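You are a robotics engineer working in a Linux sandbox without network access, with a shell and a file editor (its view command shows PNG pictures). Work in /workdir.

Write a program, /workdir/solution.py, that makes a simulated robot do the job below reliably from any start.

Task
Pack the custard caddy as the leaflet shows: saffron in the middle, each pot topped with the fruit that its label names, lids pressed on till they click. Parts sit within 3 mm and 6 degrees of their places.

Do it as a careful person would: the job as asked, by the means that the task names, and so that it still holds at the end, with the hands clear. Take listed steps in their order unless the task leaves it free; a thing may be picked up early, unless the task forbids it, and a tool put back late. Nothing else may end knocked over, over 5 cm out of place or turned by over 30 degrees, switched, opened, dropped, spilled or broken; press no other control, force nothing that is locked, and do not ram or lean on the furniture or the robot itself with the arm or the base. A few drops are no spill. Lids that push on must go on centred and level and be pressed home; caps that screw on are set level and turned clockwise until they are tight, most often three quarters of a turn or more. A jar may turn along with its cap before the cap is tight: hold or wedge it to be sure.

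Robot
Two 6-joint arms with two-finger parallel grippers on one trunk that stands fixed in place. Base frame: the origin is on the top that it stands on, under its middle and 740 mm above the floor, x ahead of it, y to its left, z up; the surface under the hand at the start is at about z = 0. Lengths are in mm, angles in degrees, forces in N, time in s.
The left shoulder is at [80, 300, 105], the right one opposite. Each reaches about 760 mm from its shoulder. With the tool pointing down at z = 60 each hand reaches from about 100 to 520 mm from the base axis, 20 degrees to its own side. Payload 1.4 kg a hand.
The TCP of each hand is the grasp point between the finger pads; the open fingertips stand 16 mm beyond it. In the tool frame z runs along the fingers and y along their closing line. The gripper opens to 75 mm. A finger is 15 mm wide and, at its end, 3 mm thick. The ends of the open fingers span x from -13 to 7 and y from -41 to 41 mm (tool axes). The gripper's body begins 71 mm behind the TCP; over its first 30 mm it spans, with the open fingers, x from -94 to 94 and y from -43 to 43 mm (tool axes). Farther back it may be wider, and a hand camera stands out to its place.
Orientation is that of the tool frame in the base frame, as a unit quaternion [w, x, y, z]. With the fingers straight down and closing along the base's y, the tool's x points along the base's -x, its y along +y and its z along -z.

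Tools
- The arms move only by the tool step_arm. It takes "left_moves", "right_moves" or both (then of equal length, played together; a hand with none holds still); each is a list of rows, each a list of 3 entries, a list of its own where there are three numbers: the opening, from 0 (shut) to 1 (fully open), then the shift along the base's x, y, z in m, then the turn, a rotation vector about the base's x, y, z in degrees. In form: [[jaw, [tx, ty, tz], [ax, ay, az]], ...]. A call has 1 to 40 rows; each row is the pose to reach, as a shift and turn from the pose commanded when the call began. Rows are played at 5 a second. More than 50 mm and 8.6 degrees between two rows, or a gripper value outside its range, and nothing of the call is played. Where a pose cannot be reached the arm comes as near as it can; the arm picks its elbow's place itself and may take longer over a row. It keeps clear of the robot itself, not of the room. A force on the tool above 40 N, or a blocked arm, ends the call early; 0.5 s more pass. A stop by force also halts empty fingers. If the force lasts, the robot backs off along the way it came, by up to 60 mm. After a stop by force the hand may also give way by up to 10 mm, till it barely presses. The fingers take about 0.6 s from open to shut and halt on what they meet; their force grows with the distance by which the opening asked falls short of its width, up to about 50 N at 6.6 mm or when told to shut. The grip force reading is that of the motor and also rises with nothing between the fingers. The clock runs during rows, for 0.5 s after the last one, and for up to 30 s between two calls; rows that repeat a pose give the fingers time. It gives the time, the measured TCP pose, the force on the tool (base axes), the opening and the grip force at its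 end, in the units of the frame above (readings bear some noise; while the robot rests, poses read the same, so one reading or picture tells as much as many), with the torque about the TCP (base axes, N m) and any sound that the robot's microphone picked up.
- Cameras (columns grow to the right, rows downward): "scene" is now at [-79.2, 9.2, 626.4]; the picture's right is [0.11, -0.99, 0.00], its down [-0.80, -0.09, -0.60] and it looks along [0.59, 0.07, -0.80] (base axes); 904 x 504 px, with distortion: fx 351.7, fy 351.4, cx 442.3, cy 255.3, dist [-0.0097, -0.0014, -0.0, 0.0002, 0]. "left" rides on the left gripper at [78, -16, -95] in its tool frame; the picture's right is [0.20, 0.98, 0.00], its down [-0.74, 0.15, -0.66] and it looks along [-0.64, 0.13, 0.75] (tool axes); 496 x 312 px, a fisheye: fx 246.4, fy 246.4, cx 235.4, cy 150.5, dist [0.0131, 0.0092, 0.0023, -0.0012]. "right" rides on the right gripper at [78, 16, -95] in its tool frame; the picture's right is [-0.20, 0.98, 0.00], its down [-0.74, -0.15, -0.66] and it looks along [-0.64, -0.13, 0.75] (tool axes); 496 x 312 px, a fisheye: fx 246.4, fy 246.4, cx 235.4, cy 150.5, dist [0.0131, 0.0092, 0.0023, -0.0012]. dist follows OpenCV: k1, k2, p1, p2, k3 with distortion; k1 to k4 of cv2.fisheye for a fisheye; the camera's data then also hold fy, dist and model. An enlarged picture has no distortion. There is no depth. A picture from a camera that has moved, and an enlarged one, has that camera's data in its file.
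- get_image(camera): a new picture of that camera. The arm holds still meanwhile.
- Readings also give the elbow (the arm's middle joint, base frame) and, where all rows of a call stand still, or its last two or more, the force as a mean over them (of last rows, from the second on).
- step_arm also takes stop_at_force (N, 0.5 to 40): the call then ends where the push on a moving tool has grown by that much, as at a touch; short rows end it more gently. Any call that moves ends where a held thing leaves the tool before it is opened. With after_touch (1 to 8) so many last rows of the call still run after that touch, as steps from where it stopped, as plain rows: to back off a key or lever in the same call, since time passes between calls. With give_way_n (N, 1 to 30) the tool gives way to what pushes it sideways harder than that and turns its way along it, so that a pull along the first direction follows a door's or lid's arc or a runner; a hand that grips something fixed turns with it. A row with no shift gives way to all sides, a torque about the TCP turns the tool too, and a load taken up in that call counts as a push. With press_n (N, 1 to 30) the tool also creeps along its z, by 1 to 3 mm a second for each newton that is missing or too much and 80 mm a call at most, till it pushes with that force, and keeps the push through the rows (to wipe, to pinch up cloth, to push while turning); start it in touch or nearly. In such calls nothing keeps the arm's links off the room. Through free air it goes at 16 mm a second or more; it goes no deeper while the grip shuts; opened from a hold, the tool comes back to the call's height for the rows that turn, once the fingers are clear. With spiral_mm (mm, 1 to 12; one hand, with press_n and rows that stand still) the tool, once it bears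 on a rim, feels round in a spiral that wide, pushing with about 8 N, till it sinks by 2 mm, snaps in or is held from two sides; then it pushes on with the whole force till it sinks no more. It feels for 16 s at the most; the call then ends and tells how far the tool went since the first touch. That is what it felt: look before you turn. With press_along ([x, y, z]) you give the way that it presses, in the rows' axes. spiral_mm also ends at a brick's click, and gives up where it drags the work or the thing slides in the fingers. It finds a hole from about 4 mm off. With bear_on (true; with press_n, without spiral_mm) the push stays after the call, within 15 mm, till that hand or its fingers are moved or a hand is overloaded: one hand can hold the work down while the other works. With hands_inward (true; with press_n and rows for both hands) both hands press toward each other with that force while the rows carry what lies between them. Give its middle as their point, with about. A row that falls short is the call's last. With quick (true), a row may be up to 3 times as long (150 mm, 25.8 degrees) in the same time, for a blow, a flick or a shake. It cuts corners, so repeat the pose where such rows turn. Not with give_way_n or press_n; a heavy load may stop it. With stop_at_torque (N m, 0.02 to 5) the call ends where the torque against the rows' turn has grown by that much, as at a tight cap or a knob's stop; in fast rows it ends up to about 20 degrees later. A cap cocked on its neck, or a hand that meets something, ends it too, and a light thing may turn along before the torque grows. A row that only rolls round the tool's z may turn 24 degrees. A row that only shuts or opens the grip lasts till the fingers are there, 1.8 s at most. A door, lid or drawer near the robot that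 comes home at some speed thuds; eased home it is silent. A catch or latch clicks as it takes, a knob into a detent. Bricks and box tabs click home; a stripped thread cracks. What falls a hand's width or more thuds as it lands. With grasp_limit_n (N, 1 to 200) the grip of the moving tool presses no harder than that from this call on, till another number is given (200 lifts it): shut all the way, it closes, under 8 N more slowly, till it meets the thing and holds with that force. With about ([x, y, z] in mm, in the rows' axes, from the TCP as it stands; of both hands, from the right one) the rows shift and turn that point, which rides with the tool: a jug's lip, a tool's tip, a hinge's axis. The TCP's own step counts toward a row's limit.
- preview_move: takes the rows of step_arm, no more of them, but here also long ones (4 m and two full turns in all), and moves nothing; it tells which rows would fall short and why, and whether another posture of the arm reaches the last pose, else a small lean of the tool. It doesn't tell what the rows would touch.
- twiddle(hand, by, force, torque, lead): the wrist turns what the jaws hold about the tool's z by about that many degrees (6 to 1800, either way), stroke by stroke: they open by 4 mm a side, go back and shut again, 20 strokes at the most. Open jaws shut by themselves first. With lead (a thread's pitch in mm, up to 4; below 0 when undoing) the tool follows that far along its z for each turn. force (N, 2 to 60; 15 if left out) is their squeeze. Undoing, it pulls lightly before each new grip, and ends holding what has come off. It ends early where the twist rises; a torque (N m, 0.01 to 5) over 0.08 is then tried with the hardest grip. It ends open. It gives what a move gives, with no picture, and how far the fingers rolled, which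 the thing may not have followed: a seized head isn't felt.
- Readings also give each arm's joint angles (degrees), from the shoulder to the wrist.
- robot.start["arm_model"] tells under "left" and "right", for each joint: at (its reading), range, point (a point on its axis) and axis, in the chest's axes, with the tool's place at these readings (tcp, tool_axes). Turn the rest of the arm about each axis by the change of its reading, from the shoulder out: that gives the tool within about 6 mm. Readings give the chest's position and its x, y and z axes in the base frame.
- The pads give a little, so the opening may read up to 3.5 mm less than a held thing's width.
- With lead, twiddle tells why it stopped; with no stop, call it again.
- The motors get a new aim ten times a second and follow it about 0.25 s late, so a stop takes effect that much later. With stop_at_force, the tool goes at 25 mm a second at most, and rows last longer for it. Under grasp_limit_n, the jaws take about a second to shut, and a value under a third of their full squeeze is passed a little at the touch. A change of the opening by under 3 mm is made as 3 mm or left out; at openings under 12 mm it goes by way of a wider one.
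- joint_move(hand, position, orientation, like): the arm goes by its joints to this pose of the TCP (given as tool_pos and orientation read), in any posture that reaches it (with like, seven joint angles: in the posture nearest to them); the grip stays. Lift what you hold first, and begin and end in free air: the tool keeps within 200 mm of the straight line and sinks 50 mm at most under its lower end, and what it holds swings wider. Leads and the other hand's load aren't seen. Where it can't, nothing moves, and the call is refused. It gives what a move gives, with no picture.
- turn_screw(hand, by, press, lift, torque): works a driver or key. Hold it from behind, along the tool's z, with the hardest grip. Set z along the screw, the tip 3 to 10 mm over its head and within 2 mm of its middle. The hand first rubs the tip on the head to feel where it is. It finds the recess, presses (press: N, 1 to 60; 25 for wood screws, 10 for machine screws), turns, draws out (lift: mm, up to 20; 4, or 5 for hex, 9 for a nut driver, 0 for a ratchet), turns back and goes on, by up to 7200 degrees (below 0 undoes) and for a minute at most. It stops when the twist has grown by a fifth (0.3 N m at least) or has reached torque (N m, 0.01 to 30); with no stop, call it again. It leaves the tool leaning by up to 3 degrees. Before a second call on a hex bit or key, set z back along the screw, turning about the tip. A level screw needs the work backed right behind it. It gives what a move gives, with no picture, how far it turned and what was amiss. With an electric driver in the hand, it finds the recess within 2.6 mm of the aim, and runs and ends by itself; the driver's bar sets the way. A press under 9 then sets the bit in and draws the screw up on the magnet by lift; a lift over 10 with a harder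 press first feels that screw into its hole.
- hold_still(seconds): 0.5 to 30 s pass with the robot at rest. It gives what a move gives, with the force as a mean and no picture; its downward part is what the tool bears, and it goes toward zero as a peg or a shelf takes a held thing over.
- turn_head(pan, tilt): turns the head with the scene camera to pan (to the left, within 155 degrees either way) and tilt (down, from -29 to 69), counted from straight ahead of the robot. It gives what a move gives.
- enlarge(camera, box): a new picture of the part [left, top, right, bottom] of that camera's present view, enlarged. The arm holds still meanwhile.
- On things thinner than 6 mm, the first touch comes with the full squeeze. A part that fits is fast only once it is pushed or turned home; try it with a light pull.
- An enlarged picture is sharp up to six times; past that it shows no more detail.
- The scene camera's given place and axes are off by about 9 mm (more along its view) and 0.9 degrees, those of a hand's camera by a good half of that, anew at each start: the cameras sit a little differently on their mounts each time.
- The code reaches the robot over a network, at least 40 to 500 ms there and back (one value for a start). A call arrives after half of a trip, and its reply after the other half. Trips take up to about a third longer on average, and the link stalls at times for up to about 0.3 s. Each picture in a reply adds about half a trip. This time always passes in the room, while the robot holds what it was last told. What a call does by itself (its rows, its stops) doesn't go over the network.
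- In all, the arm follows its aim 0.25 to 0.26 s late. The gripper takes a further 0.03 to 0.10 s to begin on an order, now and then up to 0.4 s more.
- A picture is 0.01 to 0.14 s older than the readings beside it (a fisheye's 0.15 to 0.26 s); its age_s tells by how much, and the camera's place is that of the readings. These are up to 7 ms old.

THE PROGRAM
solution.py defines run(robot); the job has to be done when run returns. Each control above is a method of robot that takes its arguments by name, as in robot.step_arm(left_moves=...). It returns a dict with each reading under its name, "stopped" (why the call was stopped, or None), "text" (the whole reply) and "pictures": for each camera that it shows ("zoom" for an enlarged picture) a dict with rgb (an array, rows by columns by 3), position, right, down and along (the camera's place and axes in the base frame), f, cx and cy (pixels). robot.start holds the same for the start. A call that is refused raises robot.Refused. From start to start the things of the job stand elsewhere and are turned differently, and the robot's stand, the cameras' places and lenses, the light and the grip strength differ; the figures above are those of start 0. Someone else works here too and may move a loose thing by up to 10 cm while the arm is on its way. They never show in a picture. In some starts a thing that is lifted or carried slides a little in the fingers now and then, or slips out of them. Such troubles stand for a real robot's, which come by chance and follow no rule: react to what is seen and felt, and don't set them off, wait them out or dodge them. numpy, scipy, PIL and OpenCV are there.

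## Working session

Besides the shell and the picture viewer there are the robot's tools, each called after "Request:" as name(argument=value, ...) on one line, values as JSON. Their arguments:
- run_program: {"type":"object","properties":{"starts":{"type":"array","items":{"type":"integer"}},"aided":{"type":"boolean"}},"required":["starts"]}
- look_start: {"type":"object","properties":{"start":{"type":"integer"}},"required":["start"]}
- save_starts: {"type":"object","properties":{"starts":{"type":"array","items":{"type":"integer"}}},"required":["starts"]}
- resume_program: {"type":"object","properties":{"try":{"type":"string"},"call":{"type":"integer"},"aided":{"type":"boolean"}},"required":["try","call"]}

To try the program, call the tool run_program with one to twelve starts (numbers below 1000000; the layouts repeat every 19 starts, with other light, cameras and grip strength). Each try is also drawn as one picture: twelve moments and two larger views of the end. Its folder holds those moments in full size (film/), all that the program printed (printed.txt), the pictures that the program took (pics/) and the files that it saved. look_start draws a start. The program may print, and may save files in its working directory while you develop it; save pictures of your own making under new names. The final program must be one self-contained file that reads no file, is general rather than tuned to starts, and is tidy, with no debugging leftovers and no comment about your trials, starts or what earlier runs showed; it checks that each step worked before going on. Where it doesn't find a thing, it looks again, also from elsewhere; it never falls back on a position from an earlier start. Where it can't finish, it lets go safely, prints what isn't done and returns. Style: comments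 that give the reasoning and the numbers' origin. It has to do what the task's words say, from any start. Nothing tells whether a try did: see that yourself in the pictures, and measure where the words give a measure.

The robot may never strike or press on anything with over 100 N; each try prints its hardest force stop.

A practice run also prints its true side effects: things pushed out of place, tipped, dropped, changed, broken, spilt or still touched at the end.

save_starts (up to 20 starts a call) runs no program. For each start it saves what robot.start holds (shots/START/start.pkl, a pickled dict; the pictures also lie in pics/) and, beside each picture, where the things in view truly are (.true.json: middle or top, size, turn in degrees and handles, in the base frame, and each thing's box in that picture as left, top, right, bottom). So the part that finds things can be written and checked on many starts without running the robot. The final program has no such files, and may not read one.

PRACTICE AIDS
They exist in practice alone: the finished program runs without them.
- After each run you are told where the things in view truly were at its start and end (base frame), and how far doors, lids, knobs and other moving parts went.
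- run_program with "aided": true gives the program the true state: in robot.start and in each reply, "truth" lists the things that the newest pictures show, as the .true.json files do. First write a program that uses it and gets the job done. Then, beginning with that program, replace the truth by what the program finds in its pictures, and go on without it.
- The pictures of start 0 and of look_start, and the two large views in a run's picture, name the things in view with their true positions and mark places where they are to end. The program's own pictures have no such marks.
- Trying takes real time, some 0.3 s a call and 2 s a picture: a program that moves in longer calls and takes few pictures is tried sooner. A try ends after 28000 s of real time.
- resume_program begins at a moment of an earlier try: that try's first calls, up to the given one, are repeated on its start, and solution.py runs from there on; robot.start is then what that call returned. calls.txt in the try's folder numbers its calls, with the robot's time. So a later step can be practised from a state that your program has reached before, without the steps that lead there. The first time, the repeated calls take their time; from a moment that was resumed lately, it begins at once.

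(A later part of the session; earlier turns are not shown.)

```bash
cd /workdir && cat src/40_shapes.py src/70_survey.py
```

```text
# ---------------------------------------------------------------------------
# The shapes. Sizes and colour changes were measured in enlarged pictures from
# several sides. `detail` (mm) is the step at which a shape's edges are sampled.
# ---------------------------------------------------------------------------

CADDY_TOP, WELL_FLOOR = 28.7, 11.2
# Heights in a pot: the custard, the shoulder on which the lid comes to sit, and the rim.
CUSTARD_TOP, SHOULDER, RIM = 43.8, 45.3, 53.0
# Each label's well (mm from the middle well) and its ink's colour against the wood.
WELLS = {"apple": (-50, 50), "banana": (50, 50), "strawberry": (-50, -50), "grape": (50, -50)}
INKS = {"apple": (-0.38, -0.35, 0.25), "banana": (0.09, 0.0, 0.55),
        "strawberry": (-0.59, 0.5, -0.1), "grape": (-0.65, 0.2, -0.4)}


class Caddy:
    """Origin: on the table under the middle well; the labels read along x."""

    name, detail, doubt = "caddy", 0.5, 0.0
    solid = Prism((-100, -105, 0), (100, 100, CADDY_TOP),
                  hollows=[bore(18.55, WELL_FLOOR)] + [bore(28.55, WELL_FLOOR, *xy) for xy in WELLS.values()])

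    def __init__(self, filled=()):
        rows = [rectangle(-100, 100, -105, 100, CADDY_TOP, 12, any_change(0.2))]
        if "tin" not in filled:
            rows.append(arc(18.55, 26.8, brighter(0.25), count=20))
        for name, (x, y) in WELLS.items():
            ink, middle = np.array(INKS[name]), 61 * np.sign(x)
            rows.append(rectangle(middle - 30.85, middle + 30.85, y - 50.85, y - 34.15, 29.2, 6, -ink))
            # The yellow ring differs from the wood in hue alone, which the cameras smear.
            if name != "banana":
                rows.append(arc(33.4, 29, brighter(-0.7 * ink[0]), count=28, centre=(x, y)))
                rows.append(arc(31.2, 29, brighter(0.7 * ink[0]), count=28, centre=(x, y)))
            if name not in filled:
                rows.append(arc(28.55, 26.8, brighter(0.25), count=28, centre=(x, y)))
        self.rows = np.vstack(rows)

    def edges(self, eye):
        return self.rows


class Fingers:
    """The dark outline of the fingers as their own camera sees it; origin: the TCP."""

    detail, doubt = 0.2, 0.0
    # x, y beyond half the opening, z
    INNER = np.array([[-45.3, 1.8, -30], [-6.7, -0.1, 14.6], [5, 0.3, 16.4]])
    OUTER = np.array([[6.2, 2.9, 14], [6.15, 4.9, 3], [6.35, 7.5, -12], [7.1, 16.6, -35]])
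    CORNERS = np.array([[-7, 0, 16], [6, 0, 16.5], [6, 3, 16], [-7, 3, 15], [6.4, 7.5, -12],
                        [8, 0, -12], [-30, 0, -12], [-30, 7.5, -12], [-70, 2, -60], [11, 2, -60],
                        [11, 30, -60], [-70, 30, -60]])

    def __init__(self, opening):
        rows, self.solids = [], []
        for side in (-1, 1):
            def placed(points):
                return (points + Y * opening / 2) * [1, side, 1]
            for nodes, counts, across in ((self.INNER, (16, 10), -side), (self.OUTER, (8, 6, 8), side)):
                nodes = placed(nodes)
                rows += [line(a, b, across * Y, n, brighter(0.5))
                         for a, b, n in zip(nodes, nodes[1:], counts)]
            self.solids += [placed(self.CORNERS[:8]), placed(self.CORNERS[4:])]
        self.rows = np.vstack(rows)

    def edges(self, eye):
        return self.rows


class Board:
    name, solid = "board", Prism((-130, -120, 0), (130, 120, 10))


class Leaflet:
    """Origin: the middle of its foot, z running up the card, which leans back."""

    name, lean, solid = "leaflet", 17 * DEG, Prism((0, -215, 0), (12, 215, 300))


class Post:
    """The robot's own middle column, which carries the head."""

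    name, solid = "post", Prism((-120, -50, 0), (40, 50, 700))


class Plate:
    """What an arm is bolted on, with the margin that the robot itself keeps from it."""

    name, solid = "plate", Prism((-70, -125, 0), (75, 125, 56))


class Part:
    """A loose thing. Origin: the middle of its underside when it sits as in the caddy.

    `rests` are the attitudes in which it can lie on a flat top. A part that `spins` looks the
    same at any turn about its z. One that `rolls` is too round to show a tilt; it is taken as it lies.
    """

    def __init__(self, name, hull, rests, spins=False, rolls=False, detail=0.25, doubt=0.008, hollows=()):
        self.name, self.hull, self.spins, self.rolls = name, hull, spins, rolls
        self.detail, self.doubt = detail, doubt
        self.rests = np.concatenate([np.reshape(R, (-1, 3, 3)) for R in rests])
        self.solid = Prism(hull.cloud.min(0), hull.cloud.max(0), spins or rolls, hollows)

    def edges(self, eye):
        return self.hull.edges(eye)

    def leeway(self, T, shift, turn, axes=np.eye(3)):
        """The freedom for fitting it near this pose, less the turns that don't show.

        A round part's heading shows only faintly, so it is never known as well as another's.
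        """
        own = np.diag([0, 0, 2] if self.rolls else [1, 1, not self.spins])
        turns = T[:3, :3] @ own @ T[:3, :3].T @ (axes * turn) * DEG
        directions, sizes, _ = np.linalg.svd(turns)
        return np.hstack([freedom(shift, 0, axes),
                          freedom(0, np.round(sizes / DEG, 3), directions, T[:3, :3] @ self.solid.middle)])

    def lying_leeway(self, T, shift, turn, height=2.0):
        """The same for a part at rest, which is level unless it is taken to lean on something."""
        slant = np.arccos(np.clip(self.rests[:, 2] @ T[2, :3], -1, 1)).min()
        tilt = turn if slant > 5 * DEG else 1.0
        return self.leeway(T, (shift, shift, height), (tilt, tilt, turn))


class Tin(Part):
    """A gold ring runs round the top of its cap."""

    def edges(self, eye):
        return np.vstack([self.hull.edges(eye), arc(16.3, 38.6, any_change(0.4), count=36),
                          arc(17.2, 38.6, any_change(0.4), count=36)])


class Pot(Part):
    """The clear wall hardly shows: the edges are the custard's, and the rim's two sides."""

    CUSTARD = Convex(turned((26.7, 4.3), (26.7, 42.4)), lambda c, n: (-0.1, 0.1, 0.55), 48)

    def edges(self, eye):
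        return np.vstack([self.CUSTARD.edges(eye), arc(26.7, 42.4, brighter(-0.12), eye, (0, 70), 40),
                          arc(24.6, 52.9, brighter(-0.15), eye, (0, 75), 40),
                          arc(25.4, 52.9, any_change(0.25), eye, (95, 180), 40),
                          arc(28.1, 45.3, any_change(0.2), eye, (0, 80), 30)])


class Lid(Part):
    """A clear dome on a frosted skirt.

    From afar the skirt's top shows as a bright ring. From near all its edges show, but the
    hand's shadow may darken any of its faces.
    """

    def edges(self, eye):
        if norm(eye) > 450:
            skirt = [arc(26.6, 8.1, brighter(0.25), count=56), arc(29.55, 8.1, brighter(-0.17), count=40)]
        else:
            faint = any_change(0.15)
            skirt = [arc(26.6, 8.1, faint), arc(29.55, 8.1, faint),
                     arc(26.6, 0, faint, eye, (115, 180)), arc(29.55, 0, any_change(0.25), eye, (0, 70))]
        return np.vstack([self.hull.edges(eye), *skirt])


class Squeezed:
    """A soft part as it looks when pressed to a share of its width along an axis of its own."""

    def __init__(self, part, axis, share):
        self.part, self.detail, self.doubt = part, part.detail, 0.02
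        self.strain = np.eye(3) + (share - 1) * np.outer(axis, axis)

    def edges(self, eye):
        middle = self.part.solid.middle
        rows = self.part.edges(middle + np.linalg.solve(self.strain, eye - middle))
        return edge_rows(middle + (rows[:, POINT] - middle) @ self.strain, rows[:, ALONG] @ self.strain,
                         rows[:, ACROSS], rows[:, CHANGE])


def yaws(count, R=np.eye(3), span=360):
    return rot_about(UP, np.arange(count) * span * DEG / count) @ R


def wedge(radius, angle, half_length, long_radius, skin, flesh):
    """A piece of an ellipsoid with cut ends. It lies on a cut face, its skin toward +y."""
    x, swing = grid(np.linspace(-half_length, half_length, 13), np.linspace(0, angle, 9))
    r = radius * np.sqrt(1 - (x / long_radius) ** 2)
    cloud = np.vstack([np.stack([x, r * np.cos(swing), r * np.sin(swing)], 1), [-half_length * X, half_length * X]])
    cuts = np.array([X, -X, -UP, [0, -np.sin(angle), np.cos(angle)]])
    return Convex(cloud - Y * radius / 2,
                  lambda c, n: np.where((n @ cuts.T).max(1, keepdims=True) > 0.999, flesh, skin), 80)


def berry():
    """The strawberry's radius is a cubic in the direction; its tip points along +x."""
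    x, y, z = BALL.T
    radius = (14.97 + 0.02 * x + 0.07 * y - 0.22 * z + 0.35 * x * y - 0.3 * x * z - 0.27 * y * z
              + x * x * (0.56 + 0.43 * x - 1.49 * y + 0.49 * z) - 2.91 * x * y * z
              + y * y * (0.3 - 2.63 * x + 0.61 * y + 1.48 * z))
    return np.maximum(BALL * radius[:, None] + (0, -0.5, 13.9), (-99, -99, 0))


BALL = turned(*[(np.sin(a), np.cos(a)) for a in np.linspace(0.01, np.pi - 0.01, 15)], count=28)
UPRIGHT, ON_SIDE, UPSIDE_DOWN = rot_about(X, np.array([0, 90, 180]) * DEG)
POT = Pot("pot", Convex(turned((28.1, 0), (28.1, SHOULDER), (25.4, RIM)), lambda c, n: (-0.1, 0.16, 0.7), 40),
          [UPRIGHT, yaws(12, ON_SIDE), UPSIDE_DOWN], spins=True, hollows=[bore(23.6, CUSTARD_TOP)])
LID = Lid("lid", Convex(turned((29.55, 0), (29.44, 25), (26.8, 33), (23.5, 39), (20.6, 42.1)),
                        lambda c, n: any_change(-0.2), 40), [UPRIGHT, yaws(12, ON_SIDE), UPSIDE_DOWN], spins=True)
TIN = Tin("tin", Convex(turned((17.4, 0), (18.05, 29.6), (18.03, 38.4)), lambda c, n: np.where(
    c[:, 2:] > 29.6, (-1.0, 0.9, 0.14), (-0.45, 0.3, 1.1)), 90),
    [UPRIGHT, yaws(12, ON_SIDE), UPSIDE_DOWN], spins=True)
BANANA = Part("banana", Convex(turned((13.05, 0), (14.55, 1.9), (14.55, 14.4), (13.05, 16.3)), lambda c, n: np.where(
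    abs(n[:, 2:]) > 0.99, (0.15, 0.06, 0.32), (-0.1, 0.09, 0.42)), 70),
    [UPRIGHT, yaws(6, ON_SIDE, 180)], spins=True)
GRAPE = Part("grape", Convex(BALL * (12.1, 11, 11.1) + 11.2 * UP, lambda c, n: (-1.1, 0.5, -0.12), 50),
             [yaws(4, span=180)], rolls=True, doubt=0.012)
STRAWBERRY = Part("strawberry", Convex(berry(), lambda c, n: (-1.3, 0.95, 0.0), 70), [yaws(12)],
                  rolls=True, detail=0.4, doubt=0.015)
APPLE = Part("apple", wedge(24.2, 64 * DEG, 18, 25.15, (-0.7, 0.7, 0.36), (-0.1, 0.06, 0.3)), [yaws(12)])
LEMON = Part("lemon", wedge(24, 58 * DEG, 25, 31, (-0.3, 0.1, 1.2), (-0.35, 0.0, 0.5)), [yaws(12)])


# ---------------------------------------------------------------------------
# Finding everything with the scene camera. Its enlarged pictures are redrawn as
# one view straight down from the same eye, in which the table has one scale.
# ---------------------------------------------------------------------------

# The stretch of table that the arms can reach, and a little more (far left and near right).
TABLE = np.array([[640.0, 700, 0], [90, -700, 0]])
MAP_SCALE = 1.5
LOOKING_DOWN = np.stack([-Y, -X, -UP], 1)


def top_view(pictures, camera):
    eye = camera[:3, 3]
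    cx, cy = MAP_SCALE * (TABLE[0] - eye)[1::-1]
    size = tuple(int(v) for v in MAP_SCALE * (TABLE[0] - TABLE[1])[1::-1])
    top = np.array([[MAP_SCALE * eye[2], 0, cx], [0, MAP_SCALE * eye[2], cy], [0, 0, 1]])
    rgb = np.zeros((size[1], size[0], 3), np.uint8)
    for p in pictures:
        lens = np.array([[p["f"], 0, p["cx"]], [0, p["f"], p["cy"]], [0, 0, 1]])
        cv2.warpPerspective(np.asarray(p["rgb"]), top @ LOOKING_DOWN.T @ camera[:3, :3] @ np.linalg.inv(lens),
                            size, rgb, borderMode=cv2.BORDER_TRANSPARENT)
    view = View({"rgb": rgb, "f": top[0, 0], "cx": cx, "cy": cy}, pose(LOOKING_DOWN, eye))
    view.hidden[rgb.max(2) == 0] = 1
    return view


def against_table(view):
    """Each pixel's colour, counted against the white of the table."""
    colours = view.colours(1.5)
    return colours - np.median(colours[::5, ::5][view.hidden[::5, ::5] == 0], 0)


def disc(radius):
    return cv2.getStructuringElement(cv2.MORPH_ELLIPSE, (2 * int(radius) + 1,) * 2)


def coloured(view):
    """Deep shadows can be as yellow as 0.2; the apple's flesh in full light has only 0.17."""
    light, red, yellow = cv2.split(against_table(view))
    mask = (red > 0.17) | (yellow > np.clip(0.15 - 0.25 * light, 0.11, 0.25))
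    return (mask & (view.hidden == 0)).astype(np.uint8)


def custard_map(view):
    light, red, yellow = cv2.split(against_table(view))
    return 0.6 * ((yellow > 0.35) & (red < 0.5)).astype(np.float32)


def lid_map(view):
    """The lids are bluer than what lies around them, by about 0.1."""
    blue = -against_table(view)[..., 1:].sum(2)
    around = np.clip(128 + 400 * blue, 0, 255).astype(np.uint8)
    around[cv2.dilate(coloured(view) | view.hidden, disc(4)) > 0] = 128
    return np.clip((blue - (cv2.medianBlur(around, 181) - np.float32(128)) / 400) / 0.06, -0.3, 1)


def caddy_guesses(view):
    """The four ways in which the caddy could fill the largest solid patch of colour."""
    # The median closes the gaps that the lettering leaves.
    mask = cv2.medianBlur(coloured(view), 41)
    depth = cv2.distanceTransform(np.pad(mask, 1), cv2.DIST_L2, 5)[1:-1, 1:-1]
    if depth.max() < 70 * MAP_SCALE:
        raise Trouble("the caddy isn't in view")
    # The patch's core is free of the smaller things that touch it in the picture.
    count, labels = cv2.connectedComponents((depth > 0.55 * depth.max()).astype(np.uint8))
    pixels = np.argwhere(labels == labels.flat[np.argmax(depth)])[:, ::-1]
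    centre, _, angle = cv2.minAreaRect(view.point_at_height(pixels, 0.7 * CADDY_TOP)[:, :2].astype(np.float32))
    return standing(*centre, 0, (angle + np.arange(4) * 90) * DEG)


def straight_edges(view, z, yaw_range):
    """For each yaw: a frame, and maps of the edges along its y and along its x at height z.

    A map's cell [i, j] lies at (2 i, 2 j) mm in the frame.
    """
    grey = view.colours(1.5)[..., 0].copy()
    plain = 1 - cv2.dilate(coloured(view) | view.hidden, disc(5)).astype(np.float32)
    cells = np.stack(np.meshgrid(np.arange(0.0, 700, 2), np.arange(0.0, 1400, 2), 0.0, indexing="ij"), -1)[:, :, 0]
    for yaw in yaw_range:
        frame = standing(*TABLE.mean(0)[:2], z, yaw) @ pose(p=(-350, -700, 0))
        at = view.project(place_of(frame, cells)).astype(np.float32)
        level = cv2.remap(grey, at, None, cv2.INTER_LINEAR, borderMode=cv2.BORDER_REPLICATE)
        free = cv2.remap(plain, at, None, cv2.INTER_LINEAR)
        # Sharp lines count, soft shadows and grain don't: bends of the brightness, averaged along them.
        yield frame, *(free * np.tanh(abs(cv2.blur(cv2.Sobel(level, -1, *order, ksize=1), run)) / 0.04)
                       for order, run in (((0, 2), (7, 1)), ((2, 0), (1, 7))))


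def find_leaflet(view, caddy):
    """The card's foot is the longest straight line behind the caddy."""
    best = (0.0, None)
    for frame, lines, _ in straight_edges(view, 0, np.arange(-14, 14.1, 0.7) * DEG):
        lines = cv2.blur(lines, (int(Leaflet.solid.half[1]), 1), borderType=cv2.BORDER_CONSTANT)
        lines[:int(place_of(inv(frame), caddy[:3, 3])[0] + 110) // 2] = 0
        i, j = np.unravel_index(np.argmax(lines), lines.shape)
        if lines[i, j] > best[0]:
            best = lines[i, j], frame @ pose(rot_about(Y, Leaflet.lean), (2 * i, 2 * j, 0))
    return [Thing(Leaflet, best[1])] if best[0] > 0.4 else []


def find_boards(view):
    """The boards are as white as the table; their four sides are sought together."""
    long, short = (int(h) for h in Board.solid.half[:2])
    found = []
    for frame, along_y, along_x in straight_edges(view, 7, np.arange(-16, 16.1, 1) * DEG):
        along_y, along_x = cv2.dilate(along_y, np.ones((3, 1))), cv2.dilate(along_x, np.ones((1, 3)))
        along_y, along_x = cv2.blur(along_y, (long, 1)), cv2.blur(along_x, (1, short))
        total = sum(np.roll(along_y, k * short // 2, 0) + np.roll(along_x, k * long // 2, 1) for k in (-1, 1)) / 4
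        for _ in range(2):
            i, j = np.unravel_index(np.argmax(total), total.shape)
            found.append((total[i, j], frame @ standing(2 * i, 2 * j, -7, 90 * DEG)))
            total[:, max(j - long, 0):j + long] = 0
    boards = []
    for score, T in sorted(found, key=lambda f: -f[0]):
        if score > 0.3 and len(boards) < 2 and all(norm(b.middle - T[:3, 3]) > 240 for b in boards):
            boards.append(Thing(Board, T))
    return boards


def lift_needed(part, T, supports):
    """How far a part must rise to lie on the table and the given boxes, not in or over them."""
    points = place_of(T, part.hull.cloud)
    floor = np.zeros(len(points))
    for thing in supports:
        solid = thing.shape.solid
        over = np.all(abs(place_of(inv(thing.pose), points) - solid.middle)[:, :2] < solid.half[:2] - 2, 1)
        floor[over] = np.maximum(floor[over], 2 * solid.half[2])
    return (floor - points[:, 2]).max()


def laid_down(part, T, eye, supports):
    """The pose slid along the line of sight until the part rests on something."""
    sight = eye - place_of(T, part.solid.middle)
    for _ in range(3):
        T = shifted(T, sight / sight[2] * lift_needed(part, T, supports))
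    return T


def resting_guesses(part, view, point, supports, rests):
    """Poses that put a part on the line of sight to a point; at a board's edge it may lean."""
    middle, leans = view.point_at_height(view.project(point), part.solid.middle[2] + 5), [np.eye(3)]
    for thing in [] if part.rolls else supports:
        local = place_of(inv(thing.pose), middle) - thing.shape.solid.middle
        beyond = abs(local[:2]) - thing.shape.solid.half[:2]
        # The edge bears the part somewhere between its middle and its rim.
        slant = np.arcsin(min(2 * thing.shape.solid.half[2] / (1.6 * part.solid.half[0]), 0.6))
        for k in np.flatnonzero((beyond > -12) & (beyond.max() < 2 * part.solid.half[0])):
            leans.append(rot(slant * np.sign(local[k]) * np.cross(UP, thing.pose[:3, k])))
    return np.array([laid_down(part, pose(lean @ R, middle - lean @ R @ part.solid.middle), view.eye, supports)
                     for lean in leans for R in rests])


def overlap(view, part, T, patch):
    """Intersection over union of a part's silhouette and a patch (a convex polygon of pixels)."""
    outline = cv2.convexHull(view.project(place_of(T, part.hull.cloud)).astype(np.float32))
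    common = cv2.intersectConvexConvex(outline, patch)[0]
    return common / (cv2.contourArea(outline) + cv2.contourArea(patch) - common)


def likeness(view, tint, part, T):
    """How well the hues of the faces that show agree with the picture, from 0 to 1."""
    hull = part.hull
    sight = unit(place_of(inv(T), view.eye) - hull.centres)
    weights = hull.areas * np.maximum(np.sum(sight * hull.planes[:, :3], 1), 0)
    pixels = view.project(place_of(T, 0.85 * hull.centres + 0.15 * part.solid.middle))
    weights = weights * view.shows(pixels)
    seen = cv2.remap(tint, pixels[None].astype(np.float32), None, cv2.INTER_LINEAR)[0]
    wanted = hull.colours[:, 1:]
    misfit = norm(seen - wanted) / (0.06 + 0.3 * norm(wanted))
    return weights @ np.exp(-0.5 * misfit ** 2) / (weights.sum() + 1e-9)


def find_large(part, count, view, evidence, supports):
    """Pots or lids: fitted at the peaks of a map, each hiding what it explains from the next.

    They are sought upright first, and only if some are missing in any attitude.
    """
    found, small = [], dict(dsize=None, fx=1 / 3, fy=1 / 3, interpolation=cv2.INTER_AREA)
    for rests, spots in ((part.rests[:1], 6), (part.rests[1:], 2)):
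        left = evidence.copy()
        for _ in range(count + 6):
            smooth = cv2.GaussianBlur(cv2.resize(left * (view.hidden == 0), **small), (0, 0), 5 * MAP_SCALE)
            if len(found) == count or smooth.max() < 0.4:
                break
            peak = 3 * np.array(np.unravel_index(np.argmax(smooth), smooth.shape)[::-1]) + 1
            cv2.circle(left, peak.tolist(), int(18 * MAP_SCALE), 0, -1)
            guesses = resting_guesses(part, view, view.point_at_height(peak, 0), supports, rests)
            best = fit(part, shifted(guesses[:, None], ring(7, 0, spots)), view,
                       lambda T: part.lying_leeway(T, 5, 7))
            if best.score > 0.47 and best.shown > 0.5:
                found.append(Thing(part, laid_down(part, best.pose, view.eye, supports)))
                view.hide(place_of(found[-1].pose, part.hull.cloud), 1.5)
    return found


def find_small(parts, view, supports):
    """Each patch of colour is tried as each part; the best matches are handed out first."""
    tint = against_table(view)[..., 1:].copy()
    mask = cv2.morphologyEx(coloured(view), cv2.MORPH_OPEN, disc(4 * MAP_SCALE))
    patches = [cv2.convexHull(c).astype(np.float32)
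               for c in cv2.findContours(mask, cv2.RETR_EXTERNAL, cv2.CHAIN_APPROX_SIMPLE)[0]]
    matches = []
    for k, patch in enumerate(patches):
        moments = cv2.moments(patch)
        point = view.point_at_height(np.array([moments["m10"], moments["m01"]]) / moments["m00"], 0)
        for part in parts:
            def worth(T):
                return overlap(view, part, T, patch) * likeness(view, tint, part, T)
            guesses = sorted(resting_guesses(part, view, point, supports, part.rests), key=worth)[-5:]
            if worth(guesses[-1]) > 0.1:
                fits = [fit(part, T, view, part.lying_leeway(T, 3, 10)) for T in guesses]
                matches += [(f.score * worth(f.pose), k, part, f.pose) for f in fits]
    found, used = [], set()
    for value, k, part, T in sorted(matches, key=lambda m: -m[0]):
        if value > 0.1 and not {k, part} & used:
            used |= {k, part}
            found.append(Thing(part, laid_down(part, T, view.eye, supports)))
    return found


class Head:
    """The scene camera. The head is turned once and stays so, and so its calibration holds.

    The caddy stands flat on the table and shows its pose to a fraction of a millimetre. The
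    frame used from then on is the one in which it first stood where this camera saw it.
    """

    def __init__(self, robot):
        robot.turn_head(pan=0, tilt=56)
        self.lens = Lens(robot, "scene")
        self.camera = camera_pose(robot.get_image(camera="scene")["pictures"]["scene"])
        self.calibrated = False

    def tiles(self):
        """Eight enlargements that cover the table at about 2 pixels a millimetre."""
        pixels = self.lens.pixels(self.camera, block(TABLE[1] + 60 * Y, TABLE[0] - 60 * Y + 40 * UP, 2000))
        low, high = np.maximum(pixels.min(0), 0), np.minimum(pixels.max(0), self.lens.size)
        step = (high - low) / (4, 2)
        return [self.lens.enlarge(low + step * k - 2, low + step * k + step + 2)
                for k in np.stack(grid(range(4), range(2)), 1)]

    def find_caddy(self, tiles, shape):
        view = top_view(tiles, self.camera)
        found = fit(shape, caddy_guesses(view), view, freedom((6, 6, 4), (0.5, 0.5, 3)), tries=2)
        if found.score < 0.4:
            raise Trouble("the caddy isn't in view")
        close = View(self.lens.picture(self.camera, place_of(found.pose, 1.1 * shape.solid.cloud)), self.camera)
        seen = fit(shape, found.pose, close, freedom(3, 0.7)).pose
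        x, y, _ = close.point_at_height(close.project(seen[:3, 3]), 0)
        T = standing(x, y, 0, yaw_of(seen))
        if not self.calibrated:
            self.camera, self.calibrated = T @ inv(seen) @ self.camera, True
        return T
```

View /workdir/tmp/m0.png

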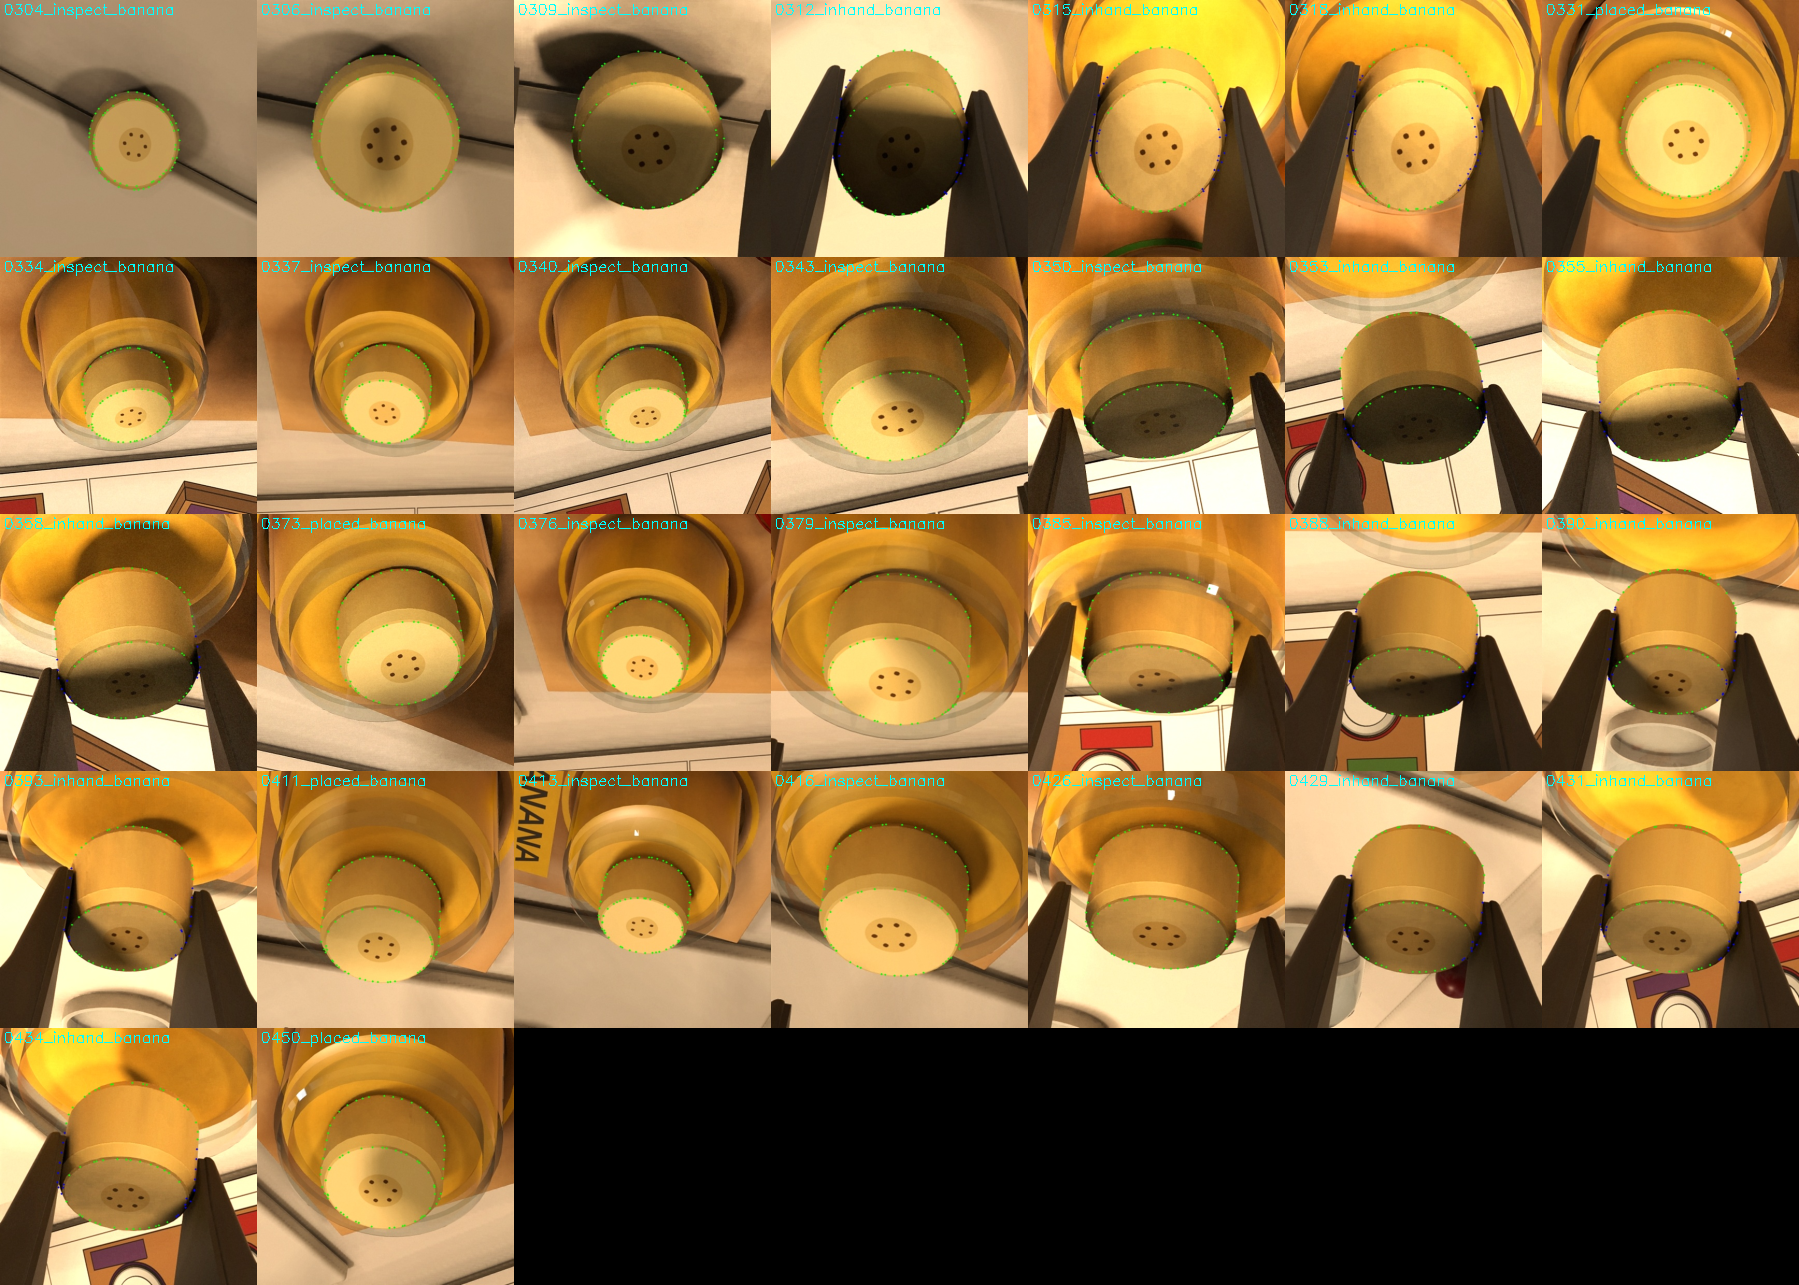

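```bash
cd /workdir && cat dev/rec.py dev/ed.py dev/mont.py dev/rp.py dev/pr1.py dev/pr2.py; awk '$1>=300 && $1<=480' runs/025_start0/trace.txt | grep -v " caddy " | cut -c1-230
```

```text
"""dev recorder: exec'd into the solution namespace by experiments"""
import pickle as _pk, time as _tm, sys as _sys
class Rec:
    def __init__(s,robot):
        s._r=robot;s.start=robot.start;s.Refused=robot.Refused;s.log=[];s.n=0;s.truth=robot.start.get('truth')
    def __getattr__(s,name):
        f=getattr(s._r,name)
        def g(**kw):
            s.n+=1
            r=f(**kw)
            if r.get('truth'): s.truth=r['truth']
            q={k:v for k,v in r.items() if k!='pictures'}
            q['pictures']={c:{**{k:v for k,v in p.items() if k!='rgb'},'n':s.n} for c,p in (r.get('pictures') or {}).items()}
            for p in (r.get('pictures') or {}).values(): p['n']=s.n
            s.log.append((name,kw,q));return r
        return g
    def dump(s,**extra):
        _pk.dump(dict(start=s.start,log=s.log,**extra),open('rec.pkl','wb'))
def sub(fn,a,b,n=1):
    fn='/workdir/src/'+fn if '/' not in fn else fn
    s=open(fn).read();assert a in s,(fn,a[:70]);open(fn,'w').write(s.replace(a,b,n))
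def between(fn,a,b,new):
    """replace from the start of a up to (not including) b"""
    fn='/workdir/src/'+fn if '/' not in fn else fn
    s=open(fn).read();i=s.index(a);j=s.index(b,i+1) if b else len(s);open(fn,'w').write(s[:i]+new+s[j:])
import sys,glob;sys.path.insert(0,'/workdir');import cv2,numpy as np
from montage import montage
d=sorted(glob.glob(f'/workdir/runs/{int(sys.argv[1]):03d}_start{sys.argv[2]}'))[0];lo,hi=int(sys.argv[3]),int(sys.argv[4]);pat=sys.argv[5] if len(sys.argv)>5 else '';sz=int(sys.argv[6]) if len(sys.argv)>6 else 300
import re
fs=[f for f in sorted(glob.glob(d+'/dbg_*.jpg')) if lo<=int(f.split('dbg_')[1][:4])<=hi and re.search(pat,f.split('dbg_')[1])]
ims=[cv2.putText(cv2.resize(cv2.imread(f),(sz,sz),interpolation=cv2.INTER_AREA),f.split('dbg_')[1][:-4],(3,14),0,.5,(255,255,0),1) for f in fs]
montage(ims,'/workdir/tmp/m0.png',min(len(ims),1800//sz));print(len(ims))
from d import *
import sol
PARTS={p.name:p for p in (POT,LID,TIN,BANANA,GRAPE,STRAWBERRY,APPLE,LEMON)}
def entries(n,s,tag=None,name=None):
    d=rundir(n,s);r=pickle.load(open(d+'/rec.pkl','rb'));out=[];off=next(p['n']-i-1 for i,l in enumerate(r['log']) for p in l[2]['pictures'].values())
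    for t,k,nm,e in r['L']:
        if (tag is None or t in tag) and (name is None or nm==name):
            v=mkview(d,k,e['camera'],e['f'],e['centre']);v.hidden=np.unpackbits(e['hidden'])[:v.hidden.size].reshape(v.hidden.shape).copy()
            out.append(dict(e,tag=t,n=k,name=nm,view=v,reply=r['log'][k-1-off][2]))
    return out,r
def st(A,B):
    s=step_between(A,B);return '%s %s'%(s[:3].round(1),(s[3:]/DEG).round(1))
SH={x.name:x for x in (POT,LID,TIN,BANANA,GRAPE,STRAWBERRY,APPLE,LEMON,Board,Leaflet,Post,Plate,Caddy)}
class FakeRobot:
    def __init__(s,start): s.start=start
def job_at(n,s,k):
    d=pickle.load(open(rundir(n,s)+'/state_%04d.pkl'%k,'rb'));j=Job(FakeRobot(d['start']));f=lambda L:[Thing(SH[n],T) for n,T in L]
    j.caddy=Thing(Caddy,d['caddy']);j.fixed=f(d['fixed']);j.loose=f(d['loose']);j.packed={(SH[p],w):Thing(SH[p],T) for p,w,T in d['packed']}
    for a,(e,lead,jaw,c) in zip(j.arms,d['arms']): a.model=ArmModel(a.side,a.model.given_mount,e);a.lead,a.jaw,a.calibrated=lead,jaw,c
    return j
from rp import *
def show(run,s,lo,hi,side):
    r=rec(run,s);T0=None
    for k in range(lo,hi+1):
        name,kw,q=r['log'][k-1]
        if name!='step_arm': continue
        T=tool_reading(q,side);T0=T if T0 is None else T0;rows=kw.get(side+'_moves')
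        print(k,len(rows or []),'jaw %.1f'%(rows[-1][0]*75),np.round(np.array(rows[-1][1])*1000,1),'->',st(T0,T),'F',q.get(side+'_mean force',q[side+'_force']),'w',q[side+'_gripper_width'],q[side+'_finger_force'],q.get('heard',''),q['stopped'] or '')
    print('lean %.0f'%(180-tilt_of(T0)/DEG),T0[:3,3].round(),q[side+'_joint angles'])
if __name__=='__main__':
    a=sys.argv;show(int(a[1]),int(a[2]),int(a[3]),int(a[4]),a[5])
from rp import *
a=sys.argv;r=rec(int(a[1]),int(a[2]));last=None
for k,(name,kw,q) in enumerate(r['log'],1):
    if q.get('heard'): print(k,'heard',q['heard'])
    if int(a[3])<=k<=int(a[4]) and q.get('truth'):
        t=[(x['name'].split()[-1],x['centre'],x['tilt'],x['yaw'],x['foot_top_z']) for x in q['truth'] if norm(np.array(x['centre'][:2])-[float(a[5]),float(a[6])])<15]
        if t!=last and t: print(k,str(t).replace('.0',''));last=t
302 placed strawberry sc 0.75 sh 1.00 d [ 0.2 -0.9  0. ] [ 0.   0.  -1.3] tilt 0 (0.75 0.73) TRUE tilt 0 z [55.0, 84.0] local [-49.9 -49.9  69. ] yaw 93 seen [-49.1 -49.2  69.4] yaw 89
302 plan banana banana cost 10.7 left final (True, True, 0) lean 15 at [255. 222.  14.]
304 inspect banana sc 0.90 sh 1.00 d [-1.3  1.3  1.3] [-0.2 -0.2 -0.1] tilt 34
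306 inspect banana sc 0.82 sh 1.00 d [-0.3 -0.4 -0.9] [-1.2 -0.5 -0.8] tilt 35
308 before grip [ 0.1 -1.  -2.7] [ 0.2  0.1 -0.2] F [-0.3, -0.3, 0.8] w 49.0   
309 inspect banana sc 0.70 sh 1.00 d [ 0.3  0.9 -0.5] [-0.   0.6 -0. ] tilt 34
310 gripped w 24.0 f 3.8
312 in hand banana sc 0.62 sh 0.66 d [ 0.4 -0.1  0.5] [0.4 1.1 0.3] tilt 33 (0.62 0.64)
315 in hand banana sc 0.81 sh 0.64 d [0.3 0.6 0.2] [-1.1  1.   0. ] tilt 1 (0.81 0.82)
318 in hand banana sc 0.77 sh 0.64 d [0.4 0.2 0.1] [-2.6  0.7 -0. ] tilt 1 (0.77 0.73)
323 above [-0.3 -0.2  0.2] [ 0.1 -0.1 -0. ] F [0.6, -1.3, 0.3] w 24.0   
324 down [-0.7  0.8 -1.5] [0.  0.3 0.1] F [1.4, -2.0, 1.7] w 24.0   
327 down [-0.3  0.1 -1.4] [ 0.3 -0.1 -0. ] F [0.3, -0.6, 0.6] w 24.0   
331 placed banana sc 0.72 sh 1.00 d [-2.8 -0.5  0.1] [ 1.   0.1 -0. ] tilt 1 (0.72 0.73) TRUE tilt 0 z [55.0, 71.0] local [50.7 46.  63. ] yaw -23 seen [50.9 47.3 63.2] yaw 170
331 plan banana banana cost 11.9 right final (True, True, 3) lean 30 at [418. -43.  63.]
334 inspect banana sc 0.81 sh 1.00 d [0.4 1.  0. ] [-0.7 -0.1 -0. ] tilt 0
337 inspect banana sc 0.82 sh 1.00 d [-0.1 -0.4  0.1] [-0.3 -0.2 -0. ] tilt 0
340 inspect banana sc 0.85 sh 1.00 d [0.3 0.  0.2] [-0.5 -0.1  0. ] tilt 1
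343 inspect banana sc 0.82 sh 1.00 d [-1.4 -0.4 -0.1] [0.9 0.6 0. ] tilt 0
349 before grip [1.3 0.7 0.8] [ 0.  -0.2  0.3] F [0.8, 1.1, 0.1] w 35.2   
350 inspect banana sc 0.76 sh 1.00 d [-0.4  0.4 -0.1] [-0.2  0.2  0. ] tilt 0
351 gripped w 26.0 f 1.3
353 in hand banana sc 0.79 sh 0.80 d [0.2 0.1 0.3] [0.2 0.3 0. ] tilt 1 (0.79 0.80)
355 in hand banana sc 0.74 sh 0.80 d [-0.   0.2  0.3] [ 0.2  0.2 -0. ] tilt 1 (0.74 0.74)
358 in hand banana sc 0.71 sh 0.79 d [0.  0.2 0.3] [0.4 0.2 0. ] tilt 0 (0.71 0.72)
361 above [-0.7  0.3 -0.6] [-0.3  0.  -0.2] F [-2.9, -1.1, -2.7] w 26.0   
362 down [-0.   0.2 -1.9] [ 0.   0.2 -0.1] F [-0.8, -0.1, 0.9] w 26.0   
369 down [-0.2 -0.1  0.4] [-0.1 -0.1  0.1] F [0.1, -0.2, -0.3] w 26.0   
373 placed banana sc 0.81 sh 1.00 d [-4.1  1.9 -0.1] [-0.1  0.1 -0. ] tilt 0 (0.81 0.81) TRUE tilt 0 z [55.0, 71.0] local [48.9 44.8 63. ] yaw 17 seen [48.8 45.7 63.1] yaw -150
373 plan banana banana cost 13.3 left final (True, True, 4) lean 22 at [418. -41.  63.]
376 inspect banana sc 0.83 sh 1.00 d [-1.   0.5  0.1] [ 0.1 -0.1  0. ] tilt 0
379 inspect banana sc 0.80 sh 1.00 d [ 0.7 -0.7  0.2] [ 0.7 -0.2 -0. ] tilt 1
384 before grip [-1.1  0.9 -1.6] [0.3 0.4 0.2] F [1.2, -2.0, 0.5] w 34.2   
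385 inspect banana sc 0.71 sh 0.99 d [0.3 0.5 0.4] [-0.2  0.3  0. ] tilt 0
386 gripped w 23.0 f 6.5
388 in hand banana sc 0.86 sh 0.69 d [ 0.2 -0.2  0.4] [0.4 0.4 0. ] tilt 1 (0.86 0.86)
390 in hand banana sc 0.90 sh 0.67 d [-0.  -0.2  0.4] [ 0.6 -0.1 -0. ] tilt 0 (0.90 0.91)
393 in hand banana sc 0.89 sh 0.67 d [-0.1 -0.2  0.4] [ 0.9  0.  -0. ] tilt 1 (0.89 0.88)
397 above [-0.1 -0.3  0.1] [-0.  -0.3  0. ] F [-2.2, 1.9, -0.1] w 23.0   
398 down [-1.1 -0.1 -2.3] [ 0.1  0.3 -0.3] F [1.2, -0.5, 2.5] w 23.0   
407 down [-0.4 -0.4  0.3] [0.1 0.2 0.3] F [-0.8, 0.5, 0.0] w 23.0   
411 placed banana sc 0.83 sh 1.00 d [-0.5 -4.2  0.3] [ 0.3  0.4 -0. ] tilt 1 (0.83 0.83) TRUE tilt 0 z [55.0, 71.0] local [54.3 49.6 63. ] yaw -51 seen [54.3 50.1 63.4] yaw 139
411 plan banana banana cost 11.9 left final (True, True, 3) lean 30 at [422. -48.  63.]
413 inspect banana sc 0.75 sh 1.00 d [1.2 0.1 0.2] [-1.2  0.1  0. ] tilt 1
416 inspect banana sc 0.76 sh 1.00 d [-1.3  0.1 -0.1] [ 0.2  0.2 -0. ] tilt 1
425 before grip [1.2 1.  0.3] [ 0.1 -0.   0.2] F [4.9, -4.7, 3.0] w 37.0   
426 inspect banana sc 0.80 sh 1.00 d [0.5 0.1 0.2] [ 0.6 -0.4 -0. ] tilt 0
427 gripped w 24.8 f 3.8
429 in hand banana sc 0.81 sh 0.69 d [-0.   0.1  0.1] [ 0.7 -0.3  0. ] tilt 0 (0.81 0.80)
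431 in hand banana sc 0.81 sh 0.69 d [-0.1  0.1  0.1] [ 0.6  0.  -0. ] tilt 0 (0.81 0.80)
434 in hand banana sc 0.74 sh 0.69 d [-0.1 -0.1  0.2] [ 0.3  0.2 -0. ] tilt 1 (0.74 0.74)
436 above [-0.4 -0.4 -0. ] [ 0.1 -0.3  0.3] F [-1.5, 1.4, 0.2] w 25.0   
437 down [-0.6  1.  -2.7] [ 0.2 -0.2 -0.1] F [1.4, -1.0, 2.4] w 25.0   
446 down [ 0.8 -0.  -0.6] [-0.1  0.3 -0.1] F [-0.2, -1.5, -0.5] w 25.0   
450 placed banana sc 0.81 sh 1.00 d [-0.5 -0.3  0.1] [0.3 0.2 0. ] tilt 0 (0.81 0.82) TRUE tilt 0 z [55.0, 71.0] local [50.3 49.  63. ] yaw -21 seen [50.3 49.5 63.2] yaw 170
450 plan grape grape cost 9.8 right final (True, True, 0) lean 22 at [ 508. -254.   17.]
453 inspect grape sc 0.80 sh 1.00 d [ 5.1 -1.7 -2.4] [  0.    0.  158.1] tilt 0
455 inspect grape sc 0.92 sh 1.00 d [ 0.  -1.6 -0.1] [0.  0.  4.6] tilt 0
460 before grip [-1.4  0.7 -0.7] [ 0.   0.2 -0.1] F [0.5, 0.2, 0.2] w 43.0   
461 inspect grape sc 0.83 sh 1.00 d [ 1.3  0.8 -1.2] [0.  0.  6.2] tilt 0
462 gripped w 21.5 f 2.3
464 in hand grape sc 0.96 sh 0.62 d [-0.2  0.1 -0.1] [-0.   0.   0.8] tilt 0 (0.96 0.97)
466 in hand grape sc 0.80 sh 0.62 d [0.1 0.1 0.2] [ 0.  -0.   0.3] tilt 0 (0.80 0.86)
469 in hand grape sc 0.88 sh 0.62 d [-0.1  0.1  0.1] [ 0. -0.  0.] tilt 0 (0.88 0.87)
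474 above [ 0.1 -0.1 -1.4] [ 0.1  0.  -0.2] F [0.3, 0.4, 0.6] w 21.5   
475 down [-0.4  0.9 -0.3] [ 0.  -0.2 -0. ] F [1.5, 2.1, 1.7] w 21.5   
476 down [-0.2 -0.1 -0.1] [ 0.  -0.2 -0.1] F [-1.7, -1.1, -1.0] w 21.5   
480 placed grape sc 0.79 sh 1.00 d [-0.7  0.6  0.1] [ 0.   0.  -2.9] tilt 0 (0.79 0.85) TRUE tilt 0 z [55.0, 77.0] local [ 48.3 -51.3  66. ] yaw 116 seen [ 49.5 -50.7  66.3] yaw -63
480 plan lid apple cost 6.3 right final (True, True, 0) lean 30 at [ 431. -258.   31.]
```

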